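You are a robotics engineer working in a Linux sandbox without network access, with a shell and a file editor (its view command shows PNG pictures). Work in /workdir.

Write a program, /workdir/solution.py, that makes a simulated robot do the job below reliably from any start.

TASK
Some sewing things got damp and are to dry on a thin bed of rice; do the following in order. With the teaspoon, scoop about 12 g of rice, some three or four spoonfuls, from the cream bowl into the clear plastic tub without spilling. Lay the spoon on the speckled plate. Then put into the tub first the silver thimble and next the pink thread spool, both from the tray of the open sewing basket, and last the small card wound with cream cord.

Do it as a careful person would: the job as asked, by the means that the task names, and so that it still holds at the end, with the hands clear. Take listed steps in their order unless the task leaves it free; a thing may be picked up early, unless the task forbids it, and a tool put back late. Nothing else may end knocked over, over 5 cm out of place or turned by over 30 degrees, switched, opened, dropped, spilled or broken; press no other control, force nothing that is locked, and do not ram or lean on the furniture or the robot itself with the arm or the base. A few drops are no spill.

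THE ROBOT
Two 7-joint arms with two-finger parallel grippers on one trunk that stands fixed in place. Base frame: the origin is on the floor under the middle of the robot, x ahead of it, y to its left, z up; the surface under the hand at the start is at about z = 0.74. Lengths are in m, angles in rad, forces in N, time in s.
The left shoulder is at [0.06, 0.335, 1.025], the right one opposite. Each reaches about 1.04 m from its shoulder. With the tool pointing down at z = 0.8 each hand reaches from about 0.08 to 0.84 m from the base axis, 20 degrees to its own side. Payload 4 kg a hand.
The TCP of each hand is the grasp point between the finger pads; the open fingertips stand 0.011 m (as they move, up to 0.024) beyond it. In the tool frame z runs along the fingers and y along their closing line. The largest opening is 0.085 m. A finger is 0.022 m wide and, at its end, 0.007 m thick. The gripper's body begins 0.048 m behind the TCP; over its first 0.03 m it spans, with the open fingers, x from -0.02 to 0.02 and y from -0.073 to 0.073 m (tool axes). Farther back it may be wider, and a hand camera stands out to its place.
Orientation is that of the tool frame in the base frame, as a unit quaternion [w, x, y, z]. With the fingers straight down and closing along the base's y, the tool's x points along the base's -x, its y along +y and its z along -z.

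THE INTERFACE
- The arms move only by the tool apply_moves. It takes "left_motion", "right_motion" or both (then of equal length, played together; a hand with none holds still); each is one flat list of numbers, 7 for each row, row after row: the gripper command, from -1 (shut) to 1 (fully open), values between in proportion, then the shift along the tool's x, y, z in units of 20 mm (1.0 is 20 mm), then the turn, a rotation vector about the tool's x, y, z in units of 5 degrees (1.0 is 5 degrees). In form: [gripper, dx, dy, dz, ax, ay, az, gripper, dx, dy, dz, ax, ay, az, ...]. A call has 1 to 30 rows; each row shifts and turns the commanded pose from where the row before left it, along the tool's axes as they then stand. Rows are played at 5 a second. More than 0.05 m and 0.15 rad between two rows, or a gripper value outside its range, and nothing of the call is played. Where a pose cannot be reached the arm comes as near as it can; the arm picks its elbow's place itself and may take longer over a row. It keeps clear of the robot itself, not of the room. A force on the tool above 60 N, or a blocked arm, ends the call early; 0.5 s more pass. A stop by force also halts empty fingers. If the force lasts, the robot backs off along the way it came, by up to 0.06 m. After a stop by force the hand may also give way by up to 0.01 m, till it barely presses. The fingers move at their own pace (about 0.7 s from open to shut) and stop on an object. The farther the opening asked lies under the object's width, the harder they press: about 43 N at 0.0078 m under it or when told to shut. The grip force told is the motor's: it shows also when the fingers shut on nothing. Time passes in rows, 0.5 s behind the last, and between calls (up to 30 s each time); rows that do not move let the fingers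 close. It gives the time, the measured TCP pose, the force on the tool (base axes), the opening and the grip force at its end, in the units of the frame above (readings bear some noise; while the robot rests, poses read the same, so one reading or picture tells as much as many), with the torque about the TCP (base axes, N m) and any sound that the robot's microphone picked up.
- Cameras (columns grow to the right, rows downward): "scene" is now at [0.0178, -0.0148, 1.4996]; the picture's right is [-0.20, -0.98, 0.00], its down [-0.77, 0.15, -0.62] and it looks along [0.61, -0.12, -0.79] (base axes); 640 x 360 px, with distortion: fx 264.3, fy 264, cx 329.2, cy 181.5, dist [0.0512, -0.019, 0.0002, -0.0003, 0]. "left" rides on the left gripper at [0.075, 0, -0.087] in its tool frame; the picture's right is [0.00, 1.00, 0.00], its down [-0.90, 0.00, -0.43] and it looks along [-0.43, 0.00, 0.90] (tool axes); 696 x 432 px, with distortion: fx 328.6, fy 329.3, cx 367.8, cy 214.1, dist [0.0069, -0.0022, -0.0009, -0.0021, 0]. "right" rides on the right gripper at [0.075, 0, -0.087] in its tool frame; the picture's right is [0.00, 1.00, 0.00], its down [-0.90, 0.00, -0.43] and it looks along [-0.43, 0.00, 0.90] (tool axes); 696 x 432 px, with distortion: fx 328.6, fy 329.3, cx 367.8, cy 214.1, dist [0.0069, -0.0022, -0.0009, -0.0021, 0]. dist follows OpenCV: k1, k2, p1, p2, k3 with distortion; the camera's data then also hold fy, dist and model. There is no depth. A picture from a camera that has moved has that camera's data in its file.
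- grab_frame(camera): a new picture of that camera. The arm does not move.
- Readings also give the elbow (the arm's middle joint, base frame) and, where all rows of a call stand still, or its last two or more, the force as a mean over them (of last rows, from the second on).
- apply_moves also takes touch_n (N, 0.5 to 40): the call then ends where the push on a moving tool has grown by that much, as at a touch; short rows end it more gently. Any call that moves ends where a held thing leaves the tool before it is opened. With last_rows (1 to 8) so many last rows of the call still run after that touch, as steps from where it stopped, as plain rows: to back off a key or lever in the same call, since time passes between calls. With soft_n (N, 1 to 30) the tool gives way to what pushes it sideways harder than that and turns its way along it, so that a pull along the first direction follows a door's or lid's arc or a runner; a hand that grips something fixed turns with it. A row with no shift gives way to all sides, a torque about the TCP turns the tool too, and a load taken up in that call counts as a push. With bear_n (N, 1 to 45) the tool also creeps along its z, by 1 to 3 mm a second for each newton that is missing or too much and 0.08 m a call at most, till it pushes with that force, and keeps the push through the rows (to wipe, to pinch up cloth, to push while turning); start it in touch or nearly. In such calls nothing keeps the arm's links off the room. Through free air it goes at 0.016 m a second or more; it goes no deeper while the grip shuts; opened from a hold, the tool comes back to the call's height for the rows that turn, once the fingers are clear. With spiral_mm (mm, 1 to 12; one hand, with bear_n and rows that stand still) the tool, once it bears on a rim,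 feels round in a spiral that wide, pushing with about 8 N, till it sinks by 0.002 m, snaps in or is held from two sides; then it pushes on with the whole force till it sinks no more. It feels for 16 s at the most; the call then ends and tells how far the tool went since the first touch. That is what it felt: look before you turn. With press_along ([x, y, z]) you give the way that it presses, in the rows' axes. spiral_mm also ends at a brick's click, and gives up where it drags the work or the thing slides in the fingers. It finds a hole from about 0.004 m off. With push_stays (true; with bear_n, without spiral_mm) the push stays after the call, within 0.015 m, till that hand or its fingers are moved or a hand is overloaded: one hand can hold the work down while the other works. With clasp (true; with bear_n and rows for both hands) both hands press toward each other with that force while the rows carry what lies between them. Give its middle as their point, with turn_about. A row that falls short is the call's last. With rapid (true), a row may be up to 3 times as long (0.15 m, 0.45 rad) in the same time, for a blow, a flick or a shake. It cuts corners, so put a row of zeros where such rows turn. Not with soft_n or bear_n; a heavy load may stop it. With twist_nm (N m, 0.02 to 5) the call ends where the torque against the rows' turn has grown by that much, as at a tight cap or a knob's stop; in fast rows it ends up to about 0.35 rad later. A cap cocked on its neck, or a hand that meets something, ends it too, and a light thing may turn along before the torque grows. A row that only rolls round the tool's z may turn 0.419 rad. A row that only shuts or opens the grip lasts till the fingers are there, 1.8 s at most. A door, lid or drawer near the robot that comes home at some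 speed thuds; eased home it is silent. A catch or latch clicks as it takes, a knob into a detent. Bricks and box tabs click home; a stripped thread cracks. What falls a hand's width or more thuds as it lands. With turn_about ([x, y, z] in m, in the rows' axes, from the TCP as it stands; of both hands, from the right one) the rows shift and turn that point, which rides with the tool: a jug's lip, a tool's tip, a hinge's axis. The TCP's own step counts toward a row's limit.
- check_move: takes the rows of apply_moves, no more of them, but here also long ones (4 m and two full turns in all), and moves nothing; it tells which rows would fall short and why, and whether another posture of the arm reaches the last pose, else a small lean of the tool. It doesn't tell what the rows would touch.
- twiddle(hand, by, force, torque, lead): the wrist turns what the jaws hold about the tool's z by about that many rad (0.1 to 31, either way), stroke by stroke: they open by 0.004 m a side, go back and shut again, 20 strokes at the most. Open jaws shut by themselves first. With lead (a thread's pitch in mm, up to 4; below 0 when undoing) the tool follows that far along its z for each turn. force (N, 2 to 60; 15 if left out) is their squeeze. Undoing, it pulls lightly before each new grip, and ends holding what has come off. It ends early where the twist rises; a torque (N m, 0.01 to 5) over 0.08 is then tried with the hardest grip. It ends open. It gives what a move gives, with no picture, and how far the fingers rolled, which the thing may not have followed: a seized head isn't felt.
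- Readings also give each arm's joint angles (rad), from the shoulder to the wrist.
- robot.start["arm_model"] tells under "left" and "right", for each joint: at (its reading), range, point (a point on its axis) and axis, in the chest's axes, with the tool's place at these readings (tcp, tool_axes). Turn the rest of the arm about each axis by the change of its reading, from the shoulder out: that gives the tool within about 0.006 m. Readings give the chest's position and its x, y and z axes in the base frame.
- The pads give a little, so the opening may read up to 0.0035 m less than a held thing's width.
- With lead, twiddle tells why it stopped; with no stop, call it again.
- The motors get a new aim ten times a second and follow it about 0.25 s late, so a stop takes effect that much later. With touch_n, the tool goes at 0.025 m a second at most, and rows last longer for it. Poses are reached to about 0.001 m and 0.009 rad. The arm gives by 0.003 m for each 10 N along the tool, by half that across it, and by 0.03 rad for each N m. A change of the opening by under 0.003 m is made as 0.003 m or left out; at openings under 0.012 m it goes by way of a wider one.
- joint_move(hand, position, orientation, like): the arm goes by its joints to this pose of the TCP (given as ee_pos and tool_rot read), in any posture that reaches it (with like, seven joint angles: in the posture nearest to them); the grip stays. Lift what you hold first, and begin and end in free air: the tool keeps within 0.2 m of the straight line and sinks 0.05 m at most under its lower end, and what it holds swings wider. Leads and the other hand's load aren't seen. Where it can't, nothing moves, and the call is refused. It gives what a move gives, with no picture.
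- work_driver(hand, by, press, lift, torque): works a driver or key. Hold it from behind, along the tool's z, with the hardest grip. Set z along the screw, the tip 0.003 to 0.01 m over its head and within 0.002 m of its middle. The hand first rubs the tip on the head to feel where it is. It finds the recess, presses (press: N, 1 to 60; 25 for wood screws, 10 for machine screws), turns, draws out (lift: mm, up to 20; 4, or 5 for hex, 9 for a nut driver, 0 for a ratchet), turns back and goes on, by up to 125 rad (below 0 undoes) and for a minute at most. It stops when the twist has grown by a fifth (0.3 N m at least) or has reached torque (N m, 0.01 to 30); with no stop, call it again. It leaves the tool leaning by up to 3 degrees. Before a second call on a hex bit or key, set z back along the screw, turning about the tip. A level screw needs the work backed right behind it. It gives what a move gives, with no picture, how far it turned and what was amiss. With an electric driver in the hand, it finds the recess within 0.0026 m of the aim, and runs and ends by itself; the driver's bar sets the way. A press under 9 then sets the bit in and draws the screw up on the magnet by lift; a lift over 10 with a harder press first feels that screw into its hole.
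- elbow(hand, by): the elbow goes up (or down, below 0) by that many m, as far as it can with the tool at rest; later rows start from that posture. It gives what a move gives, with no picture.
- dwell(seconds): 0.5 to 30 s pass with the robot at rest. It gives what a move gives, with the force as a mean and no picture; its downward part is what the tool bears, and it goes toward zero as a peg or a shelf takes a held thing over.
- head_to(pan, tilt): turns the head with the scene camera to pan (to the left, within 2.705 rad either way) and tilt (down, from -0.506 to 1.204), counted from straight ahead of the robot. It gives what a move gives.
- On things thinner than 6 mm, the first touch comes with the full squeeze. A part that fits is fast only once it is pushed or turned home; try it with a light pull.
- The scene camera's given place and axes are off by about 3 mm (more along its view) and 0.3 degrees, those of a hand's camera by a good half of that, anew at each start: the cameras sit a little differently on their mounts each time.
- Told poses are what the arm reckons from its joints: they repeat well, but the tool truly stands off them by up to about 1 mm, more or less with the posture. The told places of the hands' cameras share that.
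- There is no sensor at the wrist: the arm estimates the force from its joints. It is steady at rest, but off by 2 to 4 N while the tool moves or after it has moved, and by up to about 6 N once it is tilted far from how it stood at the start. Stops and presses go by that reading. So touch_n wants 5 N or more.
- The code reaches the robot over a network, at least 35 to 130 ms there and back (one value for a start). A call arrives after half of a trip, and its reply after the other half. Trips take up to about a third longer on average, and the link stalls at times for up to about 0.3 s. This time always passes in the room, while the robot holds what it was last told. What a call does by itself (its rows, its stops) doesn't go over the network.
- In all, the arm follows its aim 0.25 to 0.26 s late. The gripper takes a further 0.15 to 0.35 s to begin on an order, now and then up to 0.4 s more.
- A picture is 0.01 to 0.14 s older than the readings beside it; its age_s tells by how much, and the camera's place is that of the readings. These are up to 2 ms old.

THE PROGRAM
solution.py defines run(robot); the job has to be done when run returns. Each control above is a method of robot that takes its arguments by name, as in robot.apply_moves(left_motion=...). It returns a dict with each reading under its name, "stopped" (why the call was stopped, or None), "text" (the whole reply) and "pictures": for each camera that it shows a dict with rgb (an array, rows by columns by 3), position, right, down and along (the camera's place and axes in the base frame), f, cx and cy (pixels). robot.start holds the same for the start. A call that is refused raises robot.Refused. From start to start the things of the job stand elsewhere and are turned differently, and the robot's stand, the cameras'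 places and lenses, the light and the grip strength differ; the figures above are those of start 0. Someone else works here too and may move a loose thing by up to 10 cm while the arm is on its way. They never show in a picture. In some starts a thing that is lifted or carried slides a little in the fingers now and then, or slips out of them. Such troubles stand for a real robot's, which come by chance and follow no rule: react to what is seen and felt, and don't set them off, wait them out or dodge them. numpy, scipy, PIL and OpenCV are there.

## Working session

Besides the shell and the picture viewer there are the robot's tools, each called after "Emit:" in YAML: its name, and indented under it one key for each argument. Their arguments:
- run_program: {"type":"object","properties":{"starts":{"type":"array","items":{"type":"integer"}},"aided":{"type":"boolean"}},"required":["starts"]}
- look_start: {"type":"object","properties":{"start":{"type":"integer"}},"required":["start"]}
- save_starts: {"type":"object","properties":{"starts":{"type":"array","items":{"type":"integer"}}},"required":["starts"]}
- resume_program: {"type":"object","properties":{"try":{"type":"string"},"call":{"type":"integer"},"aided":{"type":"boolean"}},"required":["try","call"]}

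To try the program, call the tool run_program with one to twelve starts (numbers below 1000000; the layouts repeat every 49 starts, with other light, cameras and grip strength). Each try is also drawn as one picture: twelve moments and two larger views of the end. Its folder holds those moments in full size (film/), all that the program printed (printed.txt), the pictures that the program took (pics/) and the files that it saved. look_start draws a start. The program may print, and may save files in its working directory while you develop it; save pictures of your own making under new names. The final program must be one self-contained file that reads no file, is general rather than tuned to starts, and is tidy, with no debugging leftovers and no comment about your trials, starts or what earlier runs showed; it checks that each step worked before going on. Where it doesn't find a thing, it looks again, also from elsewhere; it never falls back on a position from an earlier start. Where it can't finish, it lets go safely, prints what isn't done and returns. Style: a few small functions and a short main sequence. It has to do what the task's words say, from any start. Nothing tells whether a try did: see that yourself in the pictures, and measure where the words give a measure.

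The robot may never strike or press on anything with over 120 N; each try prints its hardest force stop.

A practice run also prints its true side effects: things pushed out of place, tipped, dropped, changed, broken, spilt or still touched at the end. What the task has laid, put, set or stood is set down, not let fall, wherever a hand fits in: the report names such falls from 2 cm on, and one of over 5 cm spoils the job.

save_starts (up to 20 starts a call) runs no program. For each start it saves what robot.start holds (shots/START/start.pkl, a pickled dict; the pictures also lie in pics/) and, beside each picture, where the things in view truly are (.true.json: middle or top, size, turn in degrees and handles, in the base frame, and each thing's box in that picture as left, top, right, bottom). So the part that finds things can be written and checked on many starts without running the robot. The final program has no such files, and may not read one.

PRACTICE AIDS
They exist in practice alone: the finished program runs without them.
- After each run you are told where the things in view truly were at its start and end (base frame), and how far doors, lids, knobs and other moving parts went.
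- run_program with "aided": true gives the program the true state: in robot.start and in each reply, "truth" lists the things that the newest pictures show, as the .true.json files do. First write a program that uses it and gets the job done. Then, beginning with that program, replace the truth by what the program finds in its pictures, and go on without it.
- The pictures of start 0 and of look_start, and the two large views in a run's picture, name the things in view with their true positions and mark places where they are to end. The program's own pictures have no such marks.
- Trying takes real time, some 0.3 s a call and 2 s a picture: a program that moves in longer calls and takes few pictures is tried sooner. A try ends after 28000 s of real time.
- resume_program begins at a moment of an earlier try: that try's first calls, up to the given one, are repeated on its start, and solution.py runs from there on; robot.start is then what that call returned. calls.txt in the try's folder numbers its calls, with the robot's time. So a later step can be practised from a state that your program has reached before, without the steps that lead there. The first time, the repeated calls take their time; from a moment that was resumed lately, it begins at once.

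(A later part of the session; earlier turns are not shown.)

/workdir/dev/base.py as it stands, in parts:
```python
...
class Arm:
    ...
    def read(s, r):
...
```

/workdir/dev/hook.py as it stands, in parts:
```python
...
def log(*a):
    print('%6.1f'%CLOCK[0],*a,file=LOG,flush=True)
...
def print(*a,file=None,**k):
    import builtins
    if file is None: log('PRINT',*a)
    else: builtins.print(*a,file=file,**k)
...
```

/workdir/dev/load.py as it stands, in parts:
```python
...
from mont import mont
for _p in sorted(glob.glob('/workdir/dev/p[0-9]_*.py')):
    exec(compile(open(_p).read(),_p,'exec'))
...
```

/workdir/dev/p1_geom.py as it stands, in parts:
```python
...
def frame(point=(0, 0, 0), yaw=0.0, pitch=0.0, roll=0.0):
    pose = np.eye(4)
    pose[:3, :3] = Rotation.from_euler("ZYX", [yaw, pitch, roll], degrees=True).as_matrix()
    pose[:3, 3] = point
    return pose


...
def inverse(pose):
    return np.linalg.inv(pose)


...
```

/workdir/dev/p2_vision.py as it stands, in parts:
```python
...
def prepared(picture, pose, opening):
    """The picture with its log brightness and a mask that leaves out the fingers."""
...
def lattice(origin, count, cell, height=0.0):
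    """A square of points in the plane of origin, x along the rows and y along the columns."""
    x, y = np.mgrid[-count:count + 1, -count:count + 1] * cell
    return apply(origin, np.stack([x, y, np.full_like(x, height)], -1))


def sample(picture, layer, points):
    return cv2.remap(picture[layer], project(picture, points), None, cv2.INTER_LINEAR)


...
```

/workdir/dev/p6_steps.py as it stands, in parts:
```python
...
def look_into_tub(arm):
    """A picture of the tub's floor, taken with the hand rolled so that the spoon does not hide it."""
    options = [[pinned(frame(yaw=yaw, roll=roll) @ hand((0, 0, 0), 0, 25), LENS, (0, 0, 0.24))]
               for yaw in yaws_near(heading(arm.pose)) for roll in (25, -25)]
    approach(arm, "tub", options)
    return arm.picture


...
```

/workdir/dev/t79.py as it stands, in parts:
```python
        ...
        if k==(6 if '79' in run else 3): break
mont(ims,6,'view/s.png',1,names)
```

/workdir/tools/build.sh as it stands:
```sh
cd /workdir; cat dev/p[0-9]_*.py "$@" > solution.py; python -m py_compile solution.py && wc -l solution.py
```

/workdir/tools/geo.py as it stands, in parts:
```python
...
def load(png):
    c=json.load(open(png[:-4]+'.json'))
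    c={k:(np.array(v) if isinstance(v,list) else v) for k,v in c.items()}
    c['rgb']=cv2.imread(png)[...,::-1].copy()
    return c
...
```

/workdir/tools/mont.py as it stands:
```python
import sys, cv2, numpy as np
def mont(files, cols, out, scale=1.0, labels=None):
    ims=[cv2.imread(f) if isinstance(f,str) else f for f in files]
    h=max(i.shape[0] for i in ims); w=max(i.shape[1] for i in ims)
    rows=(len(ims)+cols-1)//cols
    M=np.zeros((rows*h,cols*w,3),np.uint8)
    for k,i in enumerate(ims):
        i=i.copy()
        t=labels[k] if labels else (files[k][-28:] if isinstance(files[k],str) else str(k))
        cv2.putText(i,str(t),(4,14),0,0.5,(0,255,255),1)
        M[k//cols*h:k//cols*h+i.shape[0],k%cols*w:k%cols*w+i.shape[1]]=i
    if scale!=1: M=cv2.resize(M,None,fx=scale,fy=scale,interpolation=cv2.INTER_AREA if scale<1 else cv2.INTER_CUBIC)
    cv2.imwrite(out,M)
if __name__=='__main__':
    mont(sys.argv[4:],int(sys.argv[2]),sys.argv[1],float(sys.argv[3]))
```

```bash
cd /workdir && cat dev/p4_room.py dev/p5_arm.py; cat dev/e6.py
```

```text
# ---------------------------------------------------------------- where the things are

def is_pink(pictures, pose):
    """Whether the spool's thread, seen from the side, is pink against its white end."""
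    tints = []
    for picture in pictures:
        x, y, z = picture["position"] - pose[:3, 3]
        side = [(0.0125 * np.cos(a), 0.0125 * np.sin(a), height)
                for a in np.arctan2(y, x) + np.linspace(-0.5, 0.5, 7) for height in (0.006, 0.009, 0.012, 0.015)]
        thread, end = colour(picture, pose[:3, 3] + side), colour(picture, apply(pose, ring(0.009, 0.03)))
        if np.hypot(x, y) > 0.25 * z and len(thread) and len(end):
            tints.append((np.median(thread, 0) - np.median(end, 0)) @ (1, -2, 1))
    return bool(tints) and np.median(tints) > 0.04


def is_short(pictures, pose):
    """Whether the light streak along the spoon's handle ends where a spoon does, unlike that of a cord."""
    lengths = [0]
    for picture in pictures:
        points = lattice(pose, 130, 0.001, 0.005)
        light, free = sample(picture, "light", points), sample(picture, "free", points) > 0.99
        handle = np.s_[70:150, 125:136]
        if free[handle].mean() > 0.7:
            streaks = cv2.connectedComponents(np.uint8(free & (light > np.median(light[free]) + 0.85)))[1]
            cells = np.argwhere(np.isin(streaks, streaks[handle]) & (streaks > 0))
            lengths.append(np.linalg.norm(np.ptp(cells, 0)) if len(cells) else 0)
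    return np.median(lengths[1:] or lengths) < 150


def bowl_shift(pictures, place, cell=0.0004):
    """From where the spoon's bowl would be with the spoon at place, to where it is."""
    outline = marks(SPOON_OUTLINE[6:-6] - (0, 0, TIP[2]), edge=1)
    place, wanted, fits = place @ frame((0, 0, TIP[2])), turned_marks(outline, 0, cell)[1], 0
    shifts = np.mgrid[-30:31, -4:5, -20:21].reshape(3, -1).T / 1000
    for picture in pictures:
        field, eye = edge_field([picture], lattice(place, 300, cell), 0.05), apply(inverse(place), picture["position"])
        rays = outline[:, :3] + shifts[:, None] - eye
        cells = np.float32((eye[:2] - rays[..., :2] * eye[2] / rays[..., 2:]) / cell + 300)[..., ::-1]
        fits += sum(cv2.remap(field[k], cells, None, cv2.INTER_LINEAR) @ wanted[k] for k in (2, 3))
    return shifts[fits.argmax()]


def holds_up(look, pictures, pose):
    """Tells a thing from others of much the same outline."""
    if look in FALLEN["spoon"]:
        return is_short(pictures, pose) and (look == "spoon" or bowl_shift(pictures, pose)[2] < -0.0055)
    return look != "spool" or is_pink(pictures, pose)


def sureness(look, fit, pose):
    """Over 1 if the fit is good enough. The thimble mirrors a pale vessel, so it is fainter there than on the table."""
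    return fit / SHAPES[look]["least"] * (2 if look == "thimble" and pose[2, 3] > TABLE + 0.003 else 1)


def rice_cover(picture, tub):
    """Which square millimetres of the tub's floor are covered with rice: grains are lighter than it, their gaps darker."""
    inside = np.hypot(*(np.abs(np.mgrid[-32:33, -52:53]) - [[[21]], [[41]]]).clip(0)) < 11
    light = sample(picture, "light", lattice(tub, 52, 0.001, 0.004)[20:-20])
    rough = cv2.blur(np.abs(cv2.Laplacian(light, -1)), (7, 7))
    light -= np.median(light[inside & (rough <= np.percentile(rough[inside], 15))])
    grains = inside & ((light > max(0.4 * np.percentile(light[inside], 97), 0.06)) | (light < -0.08))
    return inside & (cv2.morphologyEx(np.uint8(grains), cv2.MORPH_CLOSE, np.ones((3, 3))) > 0)


class Room:
    """What is known of the table: the places of the things, and the clutter besides them."""

    def __init__(self):
        self.places, self.clutter, self.overview = {}, np.zeros((0, 3)), []
        self.lost = set()       # things whose place is only where to start looking
        self.looks = {name: name for name in BODIES}                # the shape each was last seen in; None after a mishap
        self.extent = np.array([(1, 1, TABLE), (0, -1, TABLE)])     # of all that was seen to stand on the table
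        self.doubts, self.spoonfuls = [], 0

    def settle(self, name, pose):
        """Notes the thing's place; what stands there is no clutter."""
        self.places[name] = pose
        self.lost.discard(name)
        body, points = apply(pose, BODIES[name])[:, :2], self.clutter
        self.extent[:, :2] = np.minimum(self.extent[0, :2], body.min(0)), np.maximum(self.extent[1, :2], body.max(0))
        if name == "tray":
            own = KDTree(body).query(points[:, :2])[0] < 0.015
            own |= (np.abs(apply(inverse(pose), points)) < (0.12, 0.08, 0.015)).all(1)
        else:
            own = np.linalg.norm(points[:, :2] - pose[:2, 3], axis=1) < np.linalg.norm(body - pose[:2, 3], axis=1).max() + 0.015
        self.clutter = points[~own]

    def lose(self, name, near):
        self.places[name], self.looks[name] = frame(near), None
        self.lost.add(name)

    def doubt(self, name):
        """The thing could not be taken where it seemed to be."""
        self.doubts.append(self.places[name])
        self.lose(name, self.places[name][:3, 3])

    def possible(self, pose, vessel):
        """Whether a thing can be there: on the table, not under a vessel, and not where grasps have failed twice."""
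        under = [np.linalg.norm((self.places[other] - pose)[:2, 3]) < VESSELS[other][1] for other in set(VESSELS) & set(self.places)]
        return 0.2 < pose[0, 3] < 0.9 and (vessel or not any(under)) and sum(gap_between(pose, old) < 0.025 for old in self.doubts) < 2

    def confirm(self, name, picture):
        """Whether the thing is about where it was; notes its exact place."""
        shape = SHAPES[self.looks[name]]
        fit, pose = refine([picture], shape, self.places[name] @ inverse(shape["seat"]), 0.008, in_view=0.4)
        sure = sureness(self.looks[name], fit, pose) > 1
        if sure:
            self.settle(name, pose @ shape["seat"])
        return sure

    def find(self, name, pictures, guess, reach, vessel=None):
        """Whether the thing is within reach of guess; notes its place and its look."""
        looks = [name] if self.looks[name] == name else FALLEN.get((name, vessel), FALLEN[name])
        found = [(sureness(look, fit, pose), look, pose) for look in looks for fit, pose in search(pictures, SHAPES[look], frame(guess), reach)]
        for sure, look, pose in sorted(found, key=lambda each: -each[0]):
            place = pose @ frame(yaw=180 * (SHAPES[look]["period"] == 180 and heading(pose) > 90)) @ SHAPES[look]["seat"]
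            if sure > 1 and self.possible(place, vessel or name in VESSELS) and holds_up(look, pictures, pose):
                self.looks[name] = look
                self.settle(name, place)
                return True
        return False

    def cloud(self, *ignored):
        known = set(self.places) - self.lost - set(ignored)
        return np.concatenate([self.clutter, *(apply(self.places[name], BODIES[name]) for name in known)])

    def free_places(self, name, near, yaws):
        """Poses for the thing on bare table, the roomiest and those nearest to near first."""
        points = lattice(frame((0.55, -0.15, TABLE)), 250, 0.002)
        fields = np.array([edge_field([picture], points, 0.1)[4:] for picture in self.overview])
        busy, seen = sum(cv2.blur(edges, (7, 7)) > 0.17 for edges in fields[:, 0]), fields[:, 1].sum(0)
        bare = (seen > 0.5) & (busy <= seen / 2) & ((points > self.extent[0]) & (points < self.extent[1]))[..., :2].all(2)
        room = cv2.distanceTransform(np.pad(bare, 1).astype(np.uint8), cv2.DIST_L2, 5)[1:-1, 1:-1] * 0.002
        spots = points[::10, ::10][room[::10, ::10] > 0.03]
        space = KDTree(self.cloud(name)[:, :2]).query(spots[:, :2])[0]
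        merit = np.minimum(space, 0.145 if name == "spoon" else 0.11) - 0.2 * np.linalg.norm(spots[:, :2] - near[:2], axis=1)
        for place in (frame(spot, yaw) for spot in spots[np.argsort(-merit)] for yaw in yaws):
            cells = np.round((apply(place, BODIES[name]) - points[0, 0])[:, :2] / 0.002).astype(int).clip(0, 500)
            if room[tuple(cells.T)].min() > 0.025:
                yield place


def hand_boxes(opening, load):
    """Boxes (low corner, high corner) round the hand's half with positive y and what it holds."""
    inner, tip = opening / 2, tip_depth(opening)
    finger = [(-0.011, inner, tip - 0.05, 0.011, inner + out, tip - back)
              for out, back in ((0.008, 0), (0.014, 0.024), (0.02, 0.031), (0.026, 0.038))]
    rest = [(-0.02, 0, -0.11, 0.02, inner + 0.032, tip - 0.045), (-0.02, 0, -0.105, 0.02, 0.064 + inner / 4, -0.06),
            (-0.038, 0, -0.14, 0.038, 0.045, -0.065), (0, 0, -0.14, 0.094, 0.02, -0.083), (-0.05, 0, -0.36, 0.075, 0.05, -0.14)]
    return np.r_[finger, rest, np.c_[load, load][load[:, 1] >= 0]]


def clearance(pose, boxes, cloud, most=0.03):
    """The distance between the hand at that pose and the cloud."""
    points = apply(inverse(pose), cloud)
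    points[:, 1] = np.abs(points[:, 1])
    near = points[((points > boxes[:, :3].min(0) - most) & (points < boxes[:, 3:].max(0) + most)).all(1), None]
    outside = np.maximum(boxes[:, :3] - near, near - boxes[:, 3:]).clip(0)
    return np.sqrt((outside ** 2).sum(2).min(initial=most ** 2))


# ---------------------------------------------------------------- an arm

class Arm:
    def __init__(self, robot, side, room):
        self.robot, self.side, self.room = robot, side, room
        self.command, self.picture = 1.0, None
        self.held = self.grip = None        # name of the held thing, the hand's pose in that thing's frame
        self.note(robot.start)

    def note(self, reply):
        self.pose = frame(reply[self.side + "_ee_pos"])
        self.pose[:3, :3] = Rotation.from_quat(np.roll(reply[self.side + "_tool_rot"], -1)).as_matrix()
        self.opening, self.elbow, self.joints = [reply[f"{self.side}_{key}"] for key in ("finger_gap", "elbow", "joint angles")]

    def unfold(self, goal):
        """Goes by the joints to goal, in the posture that the arm works in."""
        self.play(self.rows([raised(self.pose, max(1.11 - self.pose[2, 3], 0))], 0.04, 0.13))
        turn = np.roll(Rotation.from_matrix(goal[:3, :3]).as_quat(), 1)
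        self.note(self.robot.joint_move(hand=self.side, position=goal[:3, 3].tolist(), orientation=turn.tolist(), like=POSTURES[self.side]))

    def untwist(self):
        """Drawn in and put out again, the right arm's first joint comes back from the end of its range."""
        for goal in (hand((0.35, -0.5, 1.05), 0, 15), RESTS["right"]):
            self.follow(self.route(goal) or [self.pose])

    def look(self):
        self.picture = prepared(self.robot.grab_frame(camera=self.side)["pictures"][self.side], self.pose, self.opening)
        return self.picture

    def rows(self, poses, step, turn):
        rows, last = [], self.pose
        for pose in poses:
            spin = turn_between(last, pose)
            count = int(max(gap_between(last, pose) / step, np.linalg.norm(spin) / turn)) + 1
            shift = (pose[:3, 3] - last[:3, 3]) / count
            rows += [[self.command, *(shift @ blend(last, pose, k / count)[:3, :3] / 0.02), *np.degrees(spin / count) / 5]
                     for k in range(count)]
            last = pose
        return np.array(rows)

    def play(self, rows, **stops):
        """Whether the rows ran to their end. The left arm goes in short stretches, to keep its elbow off the wall."""
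        stretch = 8 if self.side == "left" and not stops else 30
        for first in range(0, len(rows), stretch):
            reply = self.robot.apply_moves(**{self.side + "_motion": rows[first:first + stretch].ravel().tolist()}, **stops)
            self.note(reply)
            if self.held and (self.opening < 0.001 or "left the tool" in reply["text"]):
                self.room.lose(self.held, (*(self.pose @ inverse(self.grip))[:2, 3], TABLE))
                name, self.held = self.held, None
                raise Trouble(f"the {name} slipped out")
            if self.held and self.opening < WIDTHS[self.held] / 2:
                self.room.looks[self.held] = None      # it has turned in the fingers
            if reply["stopped"]:
                return False
            if self.elbow[1] > 0.39:
                self.note(self.robot.elbow(hand=self.side, by=0.1))
        return True

    def follow(self, poses, step=0.04, turn=0.13):
        if not self.play(self.rows(poses, step, turn)) or gap_between(self.pose, poses[-1]) > 0.008:
            raise Trouble(f"the {self.side} arm was held up")

    def feel(self, goal):
        """Moves towards goal until it touches something."""
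        self.play(self.rows([goal], 0.004, 0.05), touch_n=6)

    def fingers(self, opening):
        self.command, self.held = float(np.clip(opening / 0.0425 - 1, -1, 1)), None
        self.play(np.array([[self.command, 0, 0, 0, 0, 0, 0]]))

    def boxes(self):
        return hand_boxes(self.opening, apply(inverse(self.grip), BODIES[self.held]) if self.held else np.zeros((0, 3)))

    def in_reach(self, pose):
        """By the wrist's place. Hand and wrist also have to stay off the table and off the wall behind the basket."""
        wrist, leftmost = apply(pose, (0, 0, -HAND_LENGTH)), self.room.places.get("tray", frame((0, 0.3, 0)))[1, 3] + 0.09
        return (0.31 < np.linalg.norm(wrist - SHOULDERS[self.side]) < ARM_SPAN and wrist[2] > TABLE + 0.15
                and pose[1, 3] < leftmost and wrist[1] < max(pose[1, 3], 0.36) + 0.003)

    def sweep(self, a, b):
        """Poses from a to b, turning the way that the wrist allows."""
        first, last = [wrap(np.degrees(np.arctan2(p[0, 1], -p[1, 1])), LEAST_YAW[self.side]) for p in (a, b)]
        count = int(max(gap_between(a, b) / 0.036, abs(last - first) / 14)) + 1
        return [pinned(frame(yaw=first + part * (last - first)) @ blend(frame(yaw=-first) @ a, frame(yaw=-last) @ b, part),
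                       (0, 0, 0), blend(a, b, part)[:3, 3]) for part in np.arange(1, count + 1) / count]

    def route(self, goal):
        """The lowest way to goal that is clear of everything."""
        boxes, cloud, ends = self.boxes(), self.room.cloud(self.held), (self.pose, goal)

        def clear(poses):
            return all(map(self.in_reach, poses)) and all(clearance(pose, boxes, cloud) >= 0.025 for pose in poses)

        for height in np.arange(min(self.pose[2, 3], goal[2, 3], 1.14), 1.15, 0.025):
            a, b = [raised(end, max(height - end[2, 3], 0)) for end in ends]
            if min(clearance(end, boxes, cloud) for end in (a, b)) >= 0.025:
                straight = self.sweep(a, b)
                vias = (frame(detour) @ straight[len(straight) // 2] for detour in DETOURS)
                for way in itertools.chain([straight], (self.sweep(a, via) + self.sweep(via, b) for via in vias if clear([via]))):
                    if clear(way[2::4]) and clear(way):
                        return [a, *way, goal]
        return None

    def passes_check(self, poses):
        poses = [poses[k] for k in sorted(set(np.linspace(0, len(poses) - 1, 28).round().astype(int)))]
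        return "every row is in reach" in self.robot.check_move(**{self.side + "_motion": self.rows(poses, 9, 9).ravel().tolist()})

    def ranked(self, options, ignored, enough, least):
        """The options that are in reach: those with enough clearance in their order, then the others by their clearance."""
        boxes, cloud, tight = self.boxes(), self.room.cloud(self.held, ignored), []
        for option in options:
            if all(map(self.in_reach, option)):
                space = min(clearance(pose, boxes, cloud) for pose in option)
                if space >= enough:
                    yield option
                elif space >= least:
                    tight.append((space, option))
        yield from (option for _, option in sorted(tight, key=lambda pair: -pair[0]))

    def begin(self, options, ignored=None, enough=0.012, least=0.002, pace=1.0):
        """Goes to the start of the best option (a list of poses) that can be done, and returns that option."""
        if self.side == "right" and self.joints[0] < -1.45 and self.joints[1] < -0.3 and pace == 1:
            self.untwist()
        for option in itertools.islice(self.ranked(options, ignored, enough, least), 12):
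            way = self.route(option[0])
            if way and self.passes_check(way + option[1:]):
                self.follow(way, 0.04 * pace, 0.13 * pace)
                return option
        raise NoRoom(f"the {self.side} hand has no room")

    def go(self, goal):
        self.begin([[goal]])


def run(robot):
    room=Room();arm=Arm(robot,'right',room)
    arm.fingers(.03)
    arm.follow([raised(arm.pose,1.0-arm.pose[2,3])])
    arm.follow(arm.sweep(arm.pose,hand((.72,-.17,1.0),90)))
    T=[t for t in robot.grab_frame(camera='right')['truth'] if t['name']=='notions tub'][0]['centre']
    x,y=T[0]-.041,T[1]
    arm.follow([hand((x,y,.84),90)]);arm.follow([hand((x,y,.79),90)],step=.01)
    arm.fingers(0)
    arm.follow([hand((x,y,.9),90)],step=.02)
    arm.follow([hand((.66,-.42,.98),90)],step=.03)
    P=arm.pose
    R=lambda a:pinned(frame(pitch=-a)@P,(0,0,0),P[:3,3]+(.16*a/130,0,.1*a/130))
    arm.play(arm.rows([R(40),R(80),R(110),R(135)],.04,.1))
    P=arm.pose
    arm.play(arm.rows([raised(P,.035),P]*4,.04,.1))
    cv2.imwrite('end.png',robot.grab_frame(camera='right')['pictures']['right']['rgb'][...,::-1])
```

```bash
cd /workdir && for s in 81 83 86 88 90; do echo == $s; grep -E "rice mm2|>> (lay_spoon|put_in_tub)|FIND tub" runs/041_start$s/log.txt | head -12; done; head -5 runs/041_start81/calls.txt; cat tools/sum.py
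```

```text
== 81
  57.9 FIND tub True 0.46 (-3 -1) -0 cpu 1
 134.1 << rice mm2 1396 g 4.4
 169.3 << rice mm2 2308 g 7.3
 204.2 << rice mm2 3344 g 10.5
 241.2 << rice mm2 3458 g 10.9
 241.2 >> lay_spoon
 253.0 >> put_in_tub thimble
 337.7 >> put_in_tub spool
 398.9 >> put_in_tub card
== 83
  57.1 FIND tub True 0.62 (-0 -1) -0 cpu 1
 132.9 << rice mm2 1632 g 5.1
 206.6 << rice mm2 1604 g 5.1
 290.2 << rice mm2 2814 g 8.9
 325.0 << rice mm2 3327 g 10.5
 360.6 << rice mm2 3403 g 10.7
 396.5 << rice mm2 3747 g 11.8
 396.5 >> lay_spoon
 408.4 >> put_in_tub thimble
 488.1 >> put_in_tub spool
 547.9 >> put_in_tub card
== 86
  57.9 FIND tub True 0.54 (-1 2) -2 cpu 1
 141.8 << rice mm2 1363 g 4.3
 211.6 << rice mm2 2405 g 7.6
 244.6 << rice mm2 3088 g 9.7
 280.4 << rice mm2 3346 g 10.5
 354.0 << rice mm2 3452 g 10.9
 354.0 >> lay_spoon
 366.4 >> put_in_tub thimble
 440.6 >> put_in_tub spool
 502.6 >> put_in_tub card
== 88
  55.3 FIND tub True 0.26 (1 2) -2 cpu 1
 111.9 << rice mm2 1298 g 4.1
 146.5 << rice mm2 2380 g 7.5
 181.5 << rice mm2 3270 g 10.3
 218.4 << rice mm2 3448 g 10.9
 218.4 >> lay_spoon
 230.6 >> put_in_tub thimble
 297.7 >> put_in_tub spool
 355.6 >> put_in_tub card
== 90
  55.6 FIND tub True 0.69 (-1 3) -0 cpu 1
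 120.0 << rice mm2 1774 g 5.6
 153.7 << rice mm2 3434 g 10.8
 190.1 << rice mm2 4347 g 13.7
 190.1 >> lay_spoon
 207.9 >> put_in_tub thimble
 280.3 >> put_in_tub spool
 299.3 >> put_in_tub spool
 363.6 >> put_in_tub card
1 1.0 s apply_moves
2 8.5 s joint_move
3 8.6 s check_move
4 9.8 s apply_moves
5 9.9 s grab_frame
import sys,re,glob
for d in sorted(sum([glob.glob(a) for a in sys.argv[1:]],[])):
    out=[];last=None
    for l in open(d+'/log.txt'):
        t,_,r=l.strip().partition(' ');r=r.strip();m=None
        if r.startswith('<< rice'): m='g'+r.split()[-1]
        elif r.startswith('<< spoon_slide'): m='s%d'%(1000*float(r.split()[-1]))
        elif r.startswith('<< check_laid 0'): m='UNSEEN'
        elif r.startswith('PRINT'): m='[%d %s]'%(float(t),r[6:].replace('Trouble: the ','')[:28])
        elif r.startswith('>> put_on_table'): m='aside'
        elif r.startswith('>> lay_spoon'): m='|'
        elif r.startswith('CONFIRM') and 'False' in r: m='?'+r.split()[1]+r.split()[3][1:]
        elif r.startswith('FIND') and 'False' in r: m='nofind:'+r.split()[1]
        elif r.startswith('CHECKFAIL'): m='cf'
        elif r.startswith('EXC'): m='EXC'
        elif 'heard' in r: m='thud'
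        if m:
            if m==last: out[-1]+='+'
            else: out.append(m)
            last=m
    print(d.split('start')[1],' '.join(out)[:420])
```

```bash
cd /workdir && for p in "81 253.0" "83 408.4" "86 366.4" "88 230.6" "90 207.9"; do set -- $p; echo -n "$1: "; awk -v t=$2 '$2<=t+0.05{l=$0}END{print l}' runs/041_start$1/calls.txt; grep -m1 "CONFIRM tub" runs/041_start$1/log.txt; python - <<E
import pickle,glob
f=sorted(glob.glob('runs/041_start$1/v*look_into_tub.pkl'))[-1]
print(pickle.load(open(f,'rb'))['places']['tub'][:3,3])
E
done; sh tools/build.sh dev/hook.py dev/e6.py
```

```text
81: 157 253.0 s apply_moves
 124.1 CONFIRM tub True 0.83 (1 1) -0
[ 0.76959343 -0.12932543  0.74      ]
83: 268 408.4 s apply_moves
 122.3 CONFIRM tub True 0.92 (-0 1) -0
[ 0.82119343 -0.17972543  0.74      ]
86: 236 366.4 s apply_moves
 131.6 CONFIRM tub True 0.90 (-0 0) 0
[ 0.82116818 -0.180831    0.74      ]
88: 142 230.6 s apply_moves
 101.7 CONFIRM tub True 0.93 (-1 0) 0
[ 0.81993841 -0.17950494  0.74      ]
90: 132 207.9 s grab_frame
 110.1 CONFIRM tub True 0.91 (-1 2) -0
[ 0.71931886 -0.12813201  0.74      ]
1156 solution.py
```

Emit:
resume_program:
  try: "041_start81"
  call: 157
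  aided: true

```text
start 81: the program ran to its end; ended at 279 s after 12 calls; force stops 0; side effects: notions tub tipped; spilled 12 ml or g; notions tub was pushed out of place; notions tub is still touched; something was spilt; picture: runs/042_start81/film.png
truly, at the start (base frame, m): teaspoon middle [0.478, -0.164, 0.747], turned 93.0 degrees; cereal bowl middle [0.59, -0.15, 0.774], turned 90.0 degrees; notions tub middle [0.77, -0.13, 0.765], turned 90.0 degrees; plate middle [0.389, -0.428, 0.753], turned -38.0 degrees; thread spool middle [0.785, 0.4, 0.825], turned 90.0 degrees; card of piping cord middle [0.513, 0.114, 0.755], turned -136.0 degrees; drinking glass middle [0.405, -0.128, 0.814], turned 90.0 degrees; starch can cap middle [0.498, 0.392, 0.864], turned 100.0 degrees; steam iron middle [0.66, 0.219, 0.863], turned -81.0 degrees; steam iron cord middle [0.428, 0.322, 0.749]; starch can middle [0.498, 0.392, 0.803], turned 100.0 degrees; thread spool middle [0.65, 0.325, 0.825], turned 90.0 degrees; thread spool middle [0.605, 0.412, 0.825], turned 90.0 degrees; notions tray middle [0.69, 0.369, 0.821], turned 90.0 degrees; steam iron plug middle [0.33, 0.557, 0.875], turned 0.0 degrees; sewing basket middle [0.69, 0.369, 0.784], turned 90.0 degrees
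truly, at the end (base frame, m): teaspoon middle [0.39, -0.432, 0.755], turned 90.0 degrees; cereal bowl middle [0.59, -0.15, 0.774], turned 90.0 degrees; notions tub middle [0.816, -0.42, 1.135], turned 90.0 degrees; plate middle [0.389, -0.428, 0.753], turned -38.0 degrees; thimble middle [0.725, 0.425, 0.82], turned 90.0 degrees; thread spool middle [0.785, 0.4, 0.825], turned 90.0 degrees; card of piping cord middle [0.513, 0.114, 0.755], turned -136.0 degrees; starch can cap middle [0.498, 0.392, 0.864], turned 100.0 degrees; sewing basket lid middle [0.69, 0.511, 0.914], turned to 108.0 degrees (shut 0.0, open 108.0); thread spool middle [0.65, 0.325, 0.825], turned 90.0 degrees; thread spool middle [0.605, 0.412, 0.825], turned 90.0 degrees; steam iron middle [0.66, 0.219, 0.863], turned -81.0 degrees; notions tray middle [0.69, 0.369, 0.821], turned 90.0 degrees; elastic roll middle [0.765, 0.322, 0.824], turned 90.0 degrees; starch can middle [0.498, 0.392, 0.803], turned 100.0 degrees; sewing basket middle [0.69, 0.369, 0.784], turned 90.0 degrees
truly, parts that move: sewing basket lid turns from 0 (shut) to 108 (open) degrees: 108 at the start, 108 to 108 on the way, 108 at the end; basket handle turns from -116 (shut) to 116 (open) degrees: 116 at the start, 116 to 116 on the way, 116 at the end
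```

Emit:
resume_program:
  try: "041_start90"
  call: 132
  aided: true

```text
start 90: the program ran to its end; ended at 237 s after 12 calls; force stops 0; side effects: notions tub tipped; spilled 15 ml or g; notions tub was pushed out of place; notions tub is still touched; something was spilt; picture: runs/043_start90/film.png
truly, at the start (base frame, m): teaspoon middle [0.264, 0.032, 0.747], turned 170.0 degrees; cereal bowl middle [0.54, -0.15, 0.774], turned 90.0 degrees; notions tub middle [0.72, -0.13, 0.765], turned 90.0 degrees; plate middle [0.344, -0.44, 0.753], turned -115.0 degrees; thimble middle [0.675, 0.425, 0.82], turned 90.0 degrees; thread spool middle [0.735, 0.4, 0.825], turned 90.0 degrees; card of piping cord middle [0.387, 0.119, 0.755], turned -12.0 degrees; steam iron middle [0.61, 0.219, 0.863], turned -81.0 degrees; starch can cap middle [0.448, 0.392, 0.864], turned 100.0 degrees; drinking glass middle [0.355, -0.128, 0.814], turned 90.0 degrees; thread spool middle [0.6, 0.325, 0.825], turned 90.0 degrees; thread spool middle [0.555, 0.412, 0.825], turned 90.0 degrees; starch can middle [0.448, 0.392, 0.803], turned 100.0 degrees; notions tray middle [0.64, 0.369, 0.821], turned 90.0 degrees; elastic roll middle [0.715, 0.322, 0.824], turned 90.0 degrees; steam iron cord middle [0.378, 0.322, 0.749]
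truly, at the end (base frame, m): teaspoon middle [0.348, -0.432, 0.757], turned -120.0 degrees; cereal bowl middle [0.54, -0.15, 0.774], turned 90.0 degrees; notions tub middle [0.817, -0.418, 1.131], turned 90.0 degrees; plate middle [0.344, -0.44, 0.753], turned -115.0 degrees; thimble middle [0.675, 0.425, 0.82], turned 90.0 degrees; thread spool middle [0.735, 0.4, 0.825], turned 90.0 degrees; card of piping cord middle [0.387, 0.119, 0.755], turned -12.0 degrees; sewing basket lid middle [0.64, 0.511, 0.914], turned to 108.0 degrees (shut 0.0, open 108.0); thread spool middle [0.6, 0.325, 0.825], turned 90.0 degrees; starch can cap middle [0.448, 0.392, 0.864], turned 100.0 degrees; thread spool middle [0.555, 0.412, 0.825], turned 90.0 degrees; notions tray middle [0.64, 0.369, 0.821], turned 90.0 degrees; steam iron middle [0.61, 0.219, 0.863], turned -81.0 degrees; elastic roll middle [0.715, 0.322, 0.824], turned 90.0 degrees; sewing basket middle [0.64, 0.369, 0.784], turned 90.0 degrees; starch can middle [0.448, 0.392, 0.803], turned 100.0 degrees
truly, parts that move: sewing basket lid turns from 0 (shut) to 108 (open) degrees: 108 at the start, 108 to 108 on the way, 108 at the end
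```

```bash
cd /workdir && python - <<'E'
import glob,re,pickle
for d in sorted(glob.glob('runs/03[3-9]*')+glob.glob('runs/04[01]*')):
    try: L=open(d+'/log.txt').read()
    except: continue
    g=[int(x) for x in re.findall(r'rice mm2 (\d+)',L)]
    if not g: continue
    f=sorted(glob.glob(d+'/v*look_into_tub.pkl'))
    x=pickle.load(open(f[-1],'rb'))['places']['tub'][0,3] if f else 0
    print(d[5:],'%.2f'%x,' '.join('%.1f%s'%((b-a)*.00315,'' if a*.00315<8.6 else '*') for a,b in zip([0]+g,g)),'=%.1f'%(g[-1]*.00315),'slip' if 'spoon slipped' in L else '')
E
ls runs | head -100 | tr '\n' ' '
```

```text
033_start49 0.77 5.4 4.0 3.1* =12.5 
033_start50 0.77 4.5 2.8 3.9 =11.2 
033_start51 0.82 4.2 4.2 2.5 =11.0 
033_start53 0.77 4.5 4.1 3.6* =12.2 
033_start54 0.82 4.9 4.8 0.3* 1.1* =11.2 
033_start56 0.77 5.1 3.9 4.3* =13.3 
033_start57 0.82 4.7 4.4 2.6* =11.7 
033_start58 0.77 4.8 3.9 2.4* =11.0 
033_start59 0.82 5.3 2.3 4.9 =12.5 
033_start69 0.82 4.9 3.1 3.6 =11.7 
033_start78 0.72 4.9 4.1 3.3* =12.2 
033_start91 0.77 4.9 3.7 3.8 =12.4 
035_start57 0.82 4.5 4.1 2.9 =11.5 
035_start59 0.82 5.1 2.5 4.7 =12.3 
036_start58 0.77 4.7 3.2 3.3 =11.2 
036_start60 0.77 4.7 3.2 3.9 =11.8 
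036_start61 0.82 4.4 3.2 4.2 =11.7 
036_start62 0.77 4.5 3.4 3.6 =11.5 
036_start63 0.77 4.3 2.7 3.9 =10.9 
036_start64 0.72 5.2 3.5 2.7* =11.4 
036_start65 0.77 4.3 0.4 2.9 1.3 1.3* 1.5* =11.7 slip
036_start66 0.82 4.7 2.8 2.4 -0.9* 0.8* 1.5* =11.3 slip
036_start67 0.72 5.0 3.4 3.9 =12.4 
036_start68 0.77 3.9 3.4 2.7 0.3* 1.1* =11.4 
036_start70 0.77 4.4 3.7 5.0 =13.0 
036_start71 0.72 0.0 0.0 3.5 2.8 3.5 1.6* =11.3 slip
040_start66 0.82 5.3 3.5 1.9* =10.8 
041_start81 0.77 4.4 2.9 3.3 0.4* =10.9 
041_start82 0.82 4.7 3.4 3.4 =11.5 
041_start83 0.82 5.1 -0.1 3.8 1.6* 0.2* 1.1* =11.8 slip
041_start84 0.77 4.4 3.8 4.0 =12.2 
041_start85 0.77 4.9 2.1 4.0 =10.9 
041_start86 0.82 4.3 3.3 2.2 0.8* 0.3* =10.9 
041_start87 0.82 5.0 3.7 3.4* =12.1 
041_start88 0.82 4.1 3.4 2.8 0.6* =10.9 
041_start89 0.77 5.2 3.6 2.7* =11.5 
041_start90 0.72 5.6 5.2 2.9* =13.7 
041_start92 0.77 5.0 4.1 2.3* =11.4 
041_start93 0.77 4.7 3.6 0.3 -0.0* 0.0 3.2* =11.8 slip
011_start15 011_start16 011_start6 011_start8 012_start1 012_start17 012_start18 012_start20 013_start18 013_start19 013_start20 013_start21 013_start28 013_start32 014_start19 015_start19 016_start21 017_start17 018_start28 019_start18 019_start20 019_start22 019_start23 019_start24 019_start25 019_start26 019_start27 019_start29 019_start30 019_start31 019_start32 020_start0 020_start22 020_start27 021_start22 021_start24 021_start27 022_start0 022_start22 023_start22 023_start27 024_start22 024_start27 025_start22 025_start27 026_start33 026_start34 026_start35 026_start36 026_start37 026_start38 026_start39 026_start40 026_start41 026_start42 026_start43 026_start44 027_start18 027_start20 027_start29 027_start32 027_start34 027_start37 027_start40 027_start42 027_start45 027_start46 027_start47 027_start48 028_start18 028_start20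 028_start34 028_start47 028_start48 028_start52 028_start55 028_start58 029_start58 030_start58 031_start58 032_start58 033_start49 033_start50 033_start51 033_start53 033_start54 033_start56 033_start57 033_start58 033_start59 033_start69 033_start78 033_start91 034_start57 034_start58 034_start59 034_start60 034_start61 034_start62 034_start63 
```

```bash
cd /workdir && for r in 041_start84 041_start85 041_start89 041_start92 041_start93 036_start68 036_start70 036_start65; do t=$(grep -m1 ">> put_in_tub thimble" runs/$r/log.txt | awk '{print $1}'); echo -n "$r: "; awk -v t=$t '$2<=t+0.05{l=$0}END{print l}' runs/$r/calls.txt; done
```

```text
041_start84: 186 260.4 s grab_frame
041_start85: 128 212.9 s apply_moves
041_start89: 205 299.7 s apply_moves
041_start92: 144 220.2 s apply_moves
041_start93: 292 407.1 s apply_moves
036_start68: 184 301.4 s grab_frame
036_start70: 130 213.4 s apply_moves
036_start65: 237 376.8 s grab_frame
```

Emit:
resume_program:
  try: "041_start85"
  call: 128
  aided: true

```text
start 85: the program ran to its end; ended at 244 s after 12 calls; force stops 0; side effects: notions tub tipped; spilled 10 ml or g; notions tub was pushed out of place; notions tub is still touched; something was spilt; picture: runs/044_start85/film.png
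truly, at the start (base frame, m): teaspoon middle [0.397, 0.011, 0.747], turned 176.0 degrees; cereal bowl middle [0.59, -0.2, 0.774], turned 90.0 degrees; notions tub middle [0.77, -0.18, 0.765], turned 90.0 degrees; plate middle [0.389, -0.475, 0.753], turned -122.0 degrees; thimble middle [0.725, 0.375, 0.82], turned 90.0 degrees; thread spool middle [0.785, 0.35, 0.825], turned 90.0 degrees; card of piping cord middle [0.524, 0.051, 0.755], turned -110.0 degrees; starch can cap middle [0.498, 0.342, 0.864], turned 100.0 degrees; steam iron middle [0.66, 0.169, 0.863], turned -81.0 degrees; drinking glass middle [0.405, -0.178, 0.814], turned 90.0 degrees; starch can middle [0.498, 0.342, 0.803], turned 100.0 degrees; thread spool middle [0.65, 0.275, 0.825], turned 90.0 degrees; thread spool middle [0.605, 0.362, 0.825], turned 90.0 degrees; steam iron cord middle [0.428, 0.272, 0.749]; notions tray middle [0.69, 0.319, 0.821], turned 90.0 degrees; sewing basket lid middle [0.69, 0.461, 0.914], turned to 108.0 degrees (shut 0.0, open 108.0)
truly, at the end (base frame, m): teaspoon middle [0.387, -0.477, 0.754], turned -90.0 degrees; cereal bowl middle [0.59, -0.2, 0.774], turned 90.0 degrees; notions tub middle [0.817, -0.42, 1.134], turned 90.0 degrees; plate middle [0.389, -0.475, 0.753], turned -122.0 degrees; thimble middle [0.725, 0.375, 0.82], turned 90.0 degrees; thread spool middle [0.785, 0.35, 0.825], turned 90.0 degrees; card of piping cord middle [0.524, 0.051, 0.755], turned -110.0 degrees; sewing basket lid middle [0.69, 0.461, 0.914], turned to 108.0 degrees (shut 0.0, open 108.0); starch can cap middle [0.498, 0.342, 0.864], turned 100.0 degrees; thread spool middle [0.605, 0.362, 0.825], turned 90.0 degrees; thread spool middle [0.65, 0.275, 0.825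], turned 90.0 degrees; notions tray middle [0.69, 0.319, 0.821], turned 90.0 degrees; starch can middle [0.498, 0.342, 0.803], turned 100.0 degrees; steam iron middle [0.66, 0.169, 0.863], turned -81.0 degrees; elastic roll middle [0.765, 0.272, 0.824], turned 90.0 degrees; sewing basket middle [0.69, 0.319, 0.784], turned 90.0 degrees
truly, parts that move: sewing basket lid turns from 0 (shut) to 108 (open) degrees: 108 at the start, 108 to 108 on the way, 108 at the end
```

Emit:
resume_program:
  try: "041_start92"
  call: 144
  aided: true

```text
start 92: the program ran to its end; ended at 249 s after 12 calls; force stops 0; side effects: notions tub tipped; spilled 10 ml or g; notions tub was pushed out of place; notions tub is still touched; something was spilt; picture: runs/045_start92/film.png
truly, at the start (base frame, m): teaspoon middle [0.411, 0.004, 0.747], turned 175.0 degrees; cereal bowl middle [0.59, -0.2, 0.774], turned 90.0 degrees; notions tub middle [0.77, -0.18, 0.765], turned 90.0 degrees; plate middle [0.375, -0.443, 0.753], turned -13.0 degrees; thimble middle [0.725, 0.375, 0.82], turned 90.0 degrees; thread spool middle [0.785, 0.35, 0.825], turned 90.0 degrees; card of piping cord middle [0.458, -0.075, 0.755], turned -75.0 degrees; steam iron middle [0.66, 0.169, 0.863], turned -81.0 degrees; starch can cap middle [0.498, 0.342, 0.864], turned 100.0 degrees; thread spool middle [0.65, 0.275, 0.825], turned 90.0 degrees; starch can middle [0.498, 0.342, 0.803], turned 100.0 degrees; thread spool middle [0.605, 0.362, 0.825], turned 90.0 degrees; drinking glass middle [0.405, -0.178, 0.814], turned 90.0 degrees; notions tray middle [0.69, 0.319, 0.821], turned 90.0 degrees; steam iron cord middle [0.428, 0.272, 0.749]; elastic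 roll middle [0.765, 0.272, 0.824], turned 90.0 degrees
truly, at the end (base frame, m): teaspoon middle [0.374, -0.423, 0.758], turned -90.0 degrees; cereal bowl middle [0.59, -0.2, 0.774], turned 90.0 degrees; notions tub middle [0.813, -0.418, 1.133], turned 90.0 degrees; plate middle [0.375, -0.443, 0.753], turned -13.0 degrees; thimble middle [0.725, 0.375, 0.82], turned 90.0 degrees; thread spool middle [0.785, 0.35, 0.825], turned 90.0 degrees; card of piping cord middle [0.458, -0.075, 0.755], turned -75.0 degrees; sewing basket lid middle [0.69, 0.461, 0.914], turned to 108.0 degrees (shut 0.0, open 108.0); starch can cap middle [0.498, 0.342, 0.864], turned 100.0 degrees; thread spool middle [0.605, 0.362, 0.825], turned 90.0 degrees; thread spool middle [0.65, 0.275, 0.825], turned 90.0 degrees; notions tray middle [0.69, 0.319, 0.821], turned 90.0 degrees; starch can middle [0.498, 0.342, 0.803], turned 100.0 degrees; steam iron middle [0.66, 0.169, 0.863], turned -81.0 degrees; elastic roll middle [0.765, 0.272, 0.824], turned 90.0 degrees; sewing basket middle [0.69, 0.319, 0.784], turned 90.0 degrees
truly, parts that move: sewing basket lid turns from 0 (shut) to 108 (open) degrees: 108 at the start, 108 to 108 on the way, 108 at the end
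```

Emit:
resume_program:
  try: "036_start68"
  call: 184
  aided: true

```text
start 68: the program ran to its end; ended at 326 s after 12 calls; force stops 0; side effects: notions tub tipped; spilled 14 ml or g; notions tub was pushed out of place; notions tub is still touched; something was spilt; picture: runs/046_start68/film.png
truly, at the start (base frame, m): teaspoon middle [0.346, -0.066, 0.747], turned 171.0 degrees; cereal bowl middle [0.59, -0.2, 0.774], turned 90.0 degrees; notions tub middle [0.77, -0.18, 0.765], turned 90.0 degrees; plate middle [0.362, -0.525, 0.753], turned -24.0 degrees; thimble middle [0.725, 0.375, 0.82], turned 90.0 degrees; thread spool middle [0.785, 0.35, 0.825], turned 90.0 degrees; card of piping cord middle [0.519, 0.045, 0.755], turned 34.0 degrees; drinking glass middle [0.405, -0.178, 0.814], turned 90.0 degrees; starch can cap middle [0.498, 0.342, 0.864], turned 100.0 degrees; steam iron middle [0.66, 0.169, 0.863], turned -81.0 degrees; starch can middle [0.498, 0.342, 0.803], turned 100.0 degrees; thread spool middle [0.65, 0.275, 0.825], turned 90.0 degrees; steam iron cord middle [0.428, 0.272, 0.749]; thread spool middle [0.605, 0.362, 0.825], turned 90.0 degrees; notions tray middle [0.69, 0.319, 0.821], turned 90.0 degrees; steam iron plug middle [0.33, 0.507, 0.875], turned 0.0 degrees
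truly, at the end (base frame, m): teaspoon middle [0.36, -0.528, 0.755], turned 30.0 degrees; cereal bowl middle [0.59, -0.2, 0.774], turned 90.0 degrees; notions tub middle [0.816, -0.42, 1.132], turned 90.0 degrees; plate middle [0.362, -0.525, 0.753], turned -24.0 degrees; thimble middle [0.725, 0.375, 0.82], turned 90.0 degrees; thread spool middle [0.785, 0.35, 0.825], turned 90.0 degrees; card of piping cord middle [0.519, 0.045, 0.755], turned 34.0 degrees; sewing basket lid middle [0.69, 0.461, 0.914], turned to 108.0 degrees (shut 0.0, open 108.0); starch can cap middle [0.498, 0.342, 0.864], turned 100.0 degrees; thread spool middle [0.605, 0.362, 0.825], turned 90.0 degrees; thread spool middle [0.65, 0.275, 0.825], turned 90.0 degrees; notions tray middle [0.69, 0.319, 0.821], turned 90.0 degrees; starch can middle [0.498, 0.342, 0.803], turned 100.0 degrees; steam iron middle [0.66, 0.169, 0.863], turned -81.0 degrees; elastic roll middle [0.765, 0.272, 0.824], turned 90.0 degrees; sewing basket middle [0.69, 0.319, 0.784], turned 90.0 degrees
truly, parts that move: sewing basket lid turns from 0 (shut) to 108 (open) degrees: 108 at the start, 108 to 108 on the way, 108 at the end
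```

Emit:
resume_program:
  try: "036_start70"
  call: 130
  aided: true

```text
start 70: the program ran to its end; ended at 239 s after 12 calls; force stops 0; side effects: notions tub tipped; spilled 14 ml or g; notions tub was pushed out of place; notions tub is still touched; something was spilt; picture: runs/047_start70/film.png
truly, at the start (base frame, m): teaspoon middle [0.317, -0.026, 0.747], turned -118.0 degrees; cereal bowl middle [0.59, -0.2, 0.774], turned 90.0 degrees; notions tub middle [0.77, -0.18, 0.765], turned 90.0 degrees; plate middle [0.36, -0.542, 0.753], turned 170.0 degrees; thread spool middle [0.785, 0.35, 0.825], turned 90.0 degrees; card of piping cord middle [0.514, -0.053, 0.755], turned -175.0 degrees; starch can cap middle [0.498, 0.342, 0.864], turned 100.0 degrees; steam iron middle [0.66, 0.169, 0.863], turned -81.0 degrees; drinking glass middle [0.405, -0.178, 0.814], turned 90.0 degrees; starch can middle [0.498, 0.342, 0.803], turned 100.0 degrees; steam iron cord middle [0.428, 0.272, 0.749]; thread spool middle [0.65, 0.275, 0.825], turned 90.0 degrees; thread spool middle [0.605, 0.362, 0.825], turned 90.0 degrees; steam iron plug middle [0.33, 0.507, 0.875], turned 0.0 degrees; notions tray middle [0.69, 0.319, 0.821], turned 90.0 degrees; sewing basket lid middle [0.69, 0.461, 0.914], turned to 108.0 degrees (shut 0.0, open 108.0)
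truly, at the end (base frame, m): teaspoon middle [0.364, -0.543, 0.754], turned 29.0 degrees; cereal bowl middle [0.59, -0.2, 0.774], turned 90.0 degrees; notions tub middle [0.817, -0.419, 1.132], turned 90.0 degrees; plate middle [0.36, -0.542, 0.753], turned 170.0 degrees; thimble middle [0.725, 0.375, 0.82], turned 90.0 degrees; thread spool middle [0.785, 0.35, 0.825], turned 90.0 degrees; card of piping cord middle [0.514, -0.053, 0.755], turned -175.0 degrees; sewing basket lid middle [0.69, 0.461, 0.914], turned to 108.0 degrees (shut 0.0, open 108.0); starch can cap middle [0.498, 0.342, 0.864], turned 100.0 degrees; thread spool middle [0.605, 0.362, 0.825], turned 90.0 degrees; thread spool middle [0.65, 0.275, 0.825], turned 90.0 degrees; notions tray middle [0.69, 0.319, 0.821], turned 90.0 degrees; starch can middle [0.498, 0.342, 0.803], turned 100.0 degrees; steam iron middle [0.66, 0.169, 0.863], turned -81.0 degrees; elastic roll middle [0.765, 0.272, 0.824], turned 90.0 degrees; sewing basket middle [0.69, 0.319, 0.784], turned 90.0 degrees
truly, parts that move: sewing basket lid turns from 0 (shut) to 108 (open) degrees: 108 at the start, 108 to 108 on the way, 108 at the end; basket handle turns from -116 (shut) to 116 (open) degrees: 116 at the start, 116 to 116 on the way, 116 at the end
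```

```bash
cd /workdir && cat dev/load.py | head -40; cat > /tmp/a.py <<'E'
import sys;sys.path.insert(0,'/workdir/dev')
import glob,pickle,cv2,numpy as np
src=''.join(open(f).read() for f in sorted(glob.glob('/workdir/dev/p[0-9]_*.py')));exec(src)
rows=[]
for r,m in (('041_start85',10),('041_start92',10),('041_start81',12),('036_start68',14),('036_start70',14),('041_start90',15)):
    ims=[]
    for f in sorted(glob.glob(f'runs/{r}/v*pour_tub.pkl')):
        d=pickle.load(open(f,'rb'));p=prepared(d['pic'],d['pose'],d['opening'])
        S=d['pose']@inverse(d['grip'])
        im=sample(p,'rgb',lattice(S@frame((.047,0,.011)),100,.0003)[::-1,::-1][:,30:-30])
        ims.append(im)
    while len(ims)<5: ims.append(ims[0]*0)
    d=pickle.load(open(sorted(glob.glob(f'runs/{r}/v*look_into_tub.pkl'))[-1],'rb'));p=prepared(d['pic'],d['pose'],d['opening'])
    ims.append(sample(p,'rgb',lattice(d['places']['tub'],160,.00036,.004)[60:-60]))
    row=np.hstack(ims).astype(np.uint8).copy();cv2.putText(row,f'{r[-2:]} {m}g',(5,15),0,.5,(255,0,0),1);rows.append(row)
cv2.imwrite('view/s.png',np.vstack(rows)[...,::-1])
E
python /tmp/a.py
```

```text
import sys,pickle,glob,time,os
sys.path.insert(0,'/workdir/tools')
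from mont import mont
for _p in sorted(glob.glob('/workdir/dev/p[0-9]_*.py')):
    exec(compile(open(_p).read(),_p,'exec'))
np.set_printoptions(precision=4,suppress=True,linewidth=170)
NAMES={'bowl':'cereal bowl','tub':'notions tub','plate':'plate','glass':'drinking glass','spoon':'teaspoon','card':'card of piping cord','spool':'thread spool','thimble':'thimble'}
def V(f):
    d=pickle.load(open(f,'rb'))
    p={k:(np.array(v) if isinstance(v,list) else v) for k,v in d['pic'].items()}
    p=prepared(p,d['pose'],d['opening']);p.update(known=d.get('known'),truth=d.get('truth'),pose=d['pose'],file=f,tag=d['tag'],opening=d['opening'])
    return p
def Vs(pat): return [V(f) for f in sorted(glob.glob(pat))]
def overlay(p,sh,pose,zoom=None):
    im=p['rgb'][...,::-1].astype(np.uint8).copy()
    uv=project(p,apply(pose,sh['marks'][sh['marks'][:,6]==0,:3]))
    if zoom:
        c=uv.mean(0);r=max(np.abs(uv-c).max()*1.5,20);s=zoom/2/r
        im=cv2.warpAffine(im,np.float32([[s,0,zoom/2-c[0]*s],[0,s,zoom/2-c[1]*s]]),(zoom,zoom),flags=cv2.INTER_CUBIC)
        uv=(uv-c)*s+zoom/2
    for u,v in uv[::2]:
        cv2.circle(im,(int(round(u)),int(round(v))),1 if zoom else 0,(0,255,0),-1)
    return im
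```

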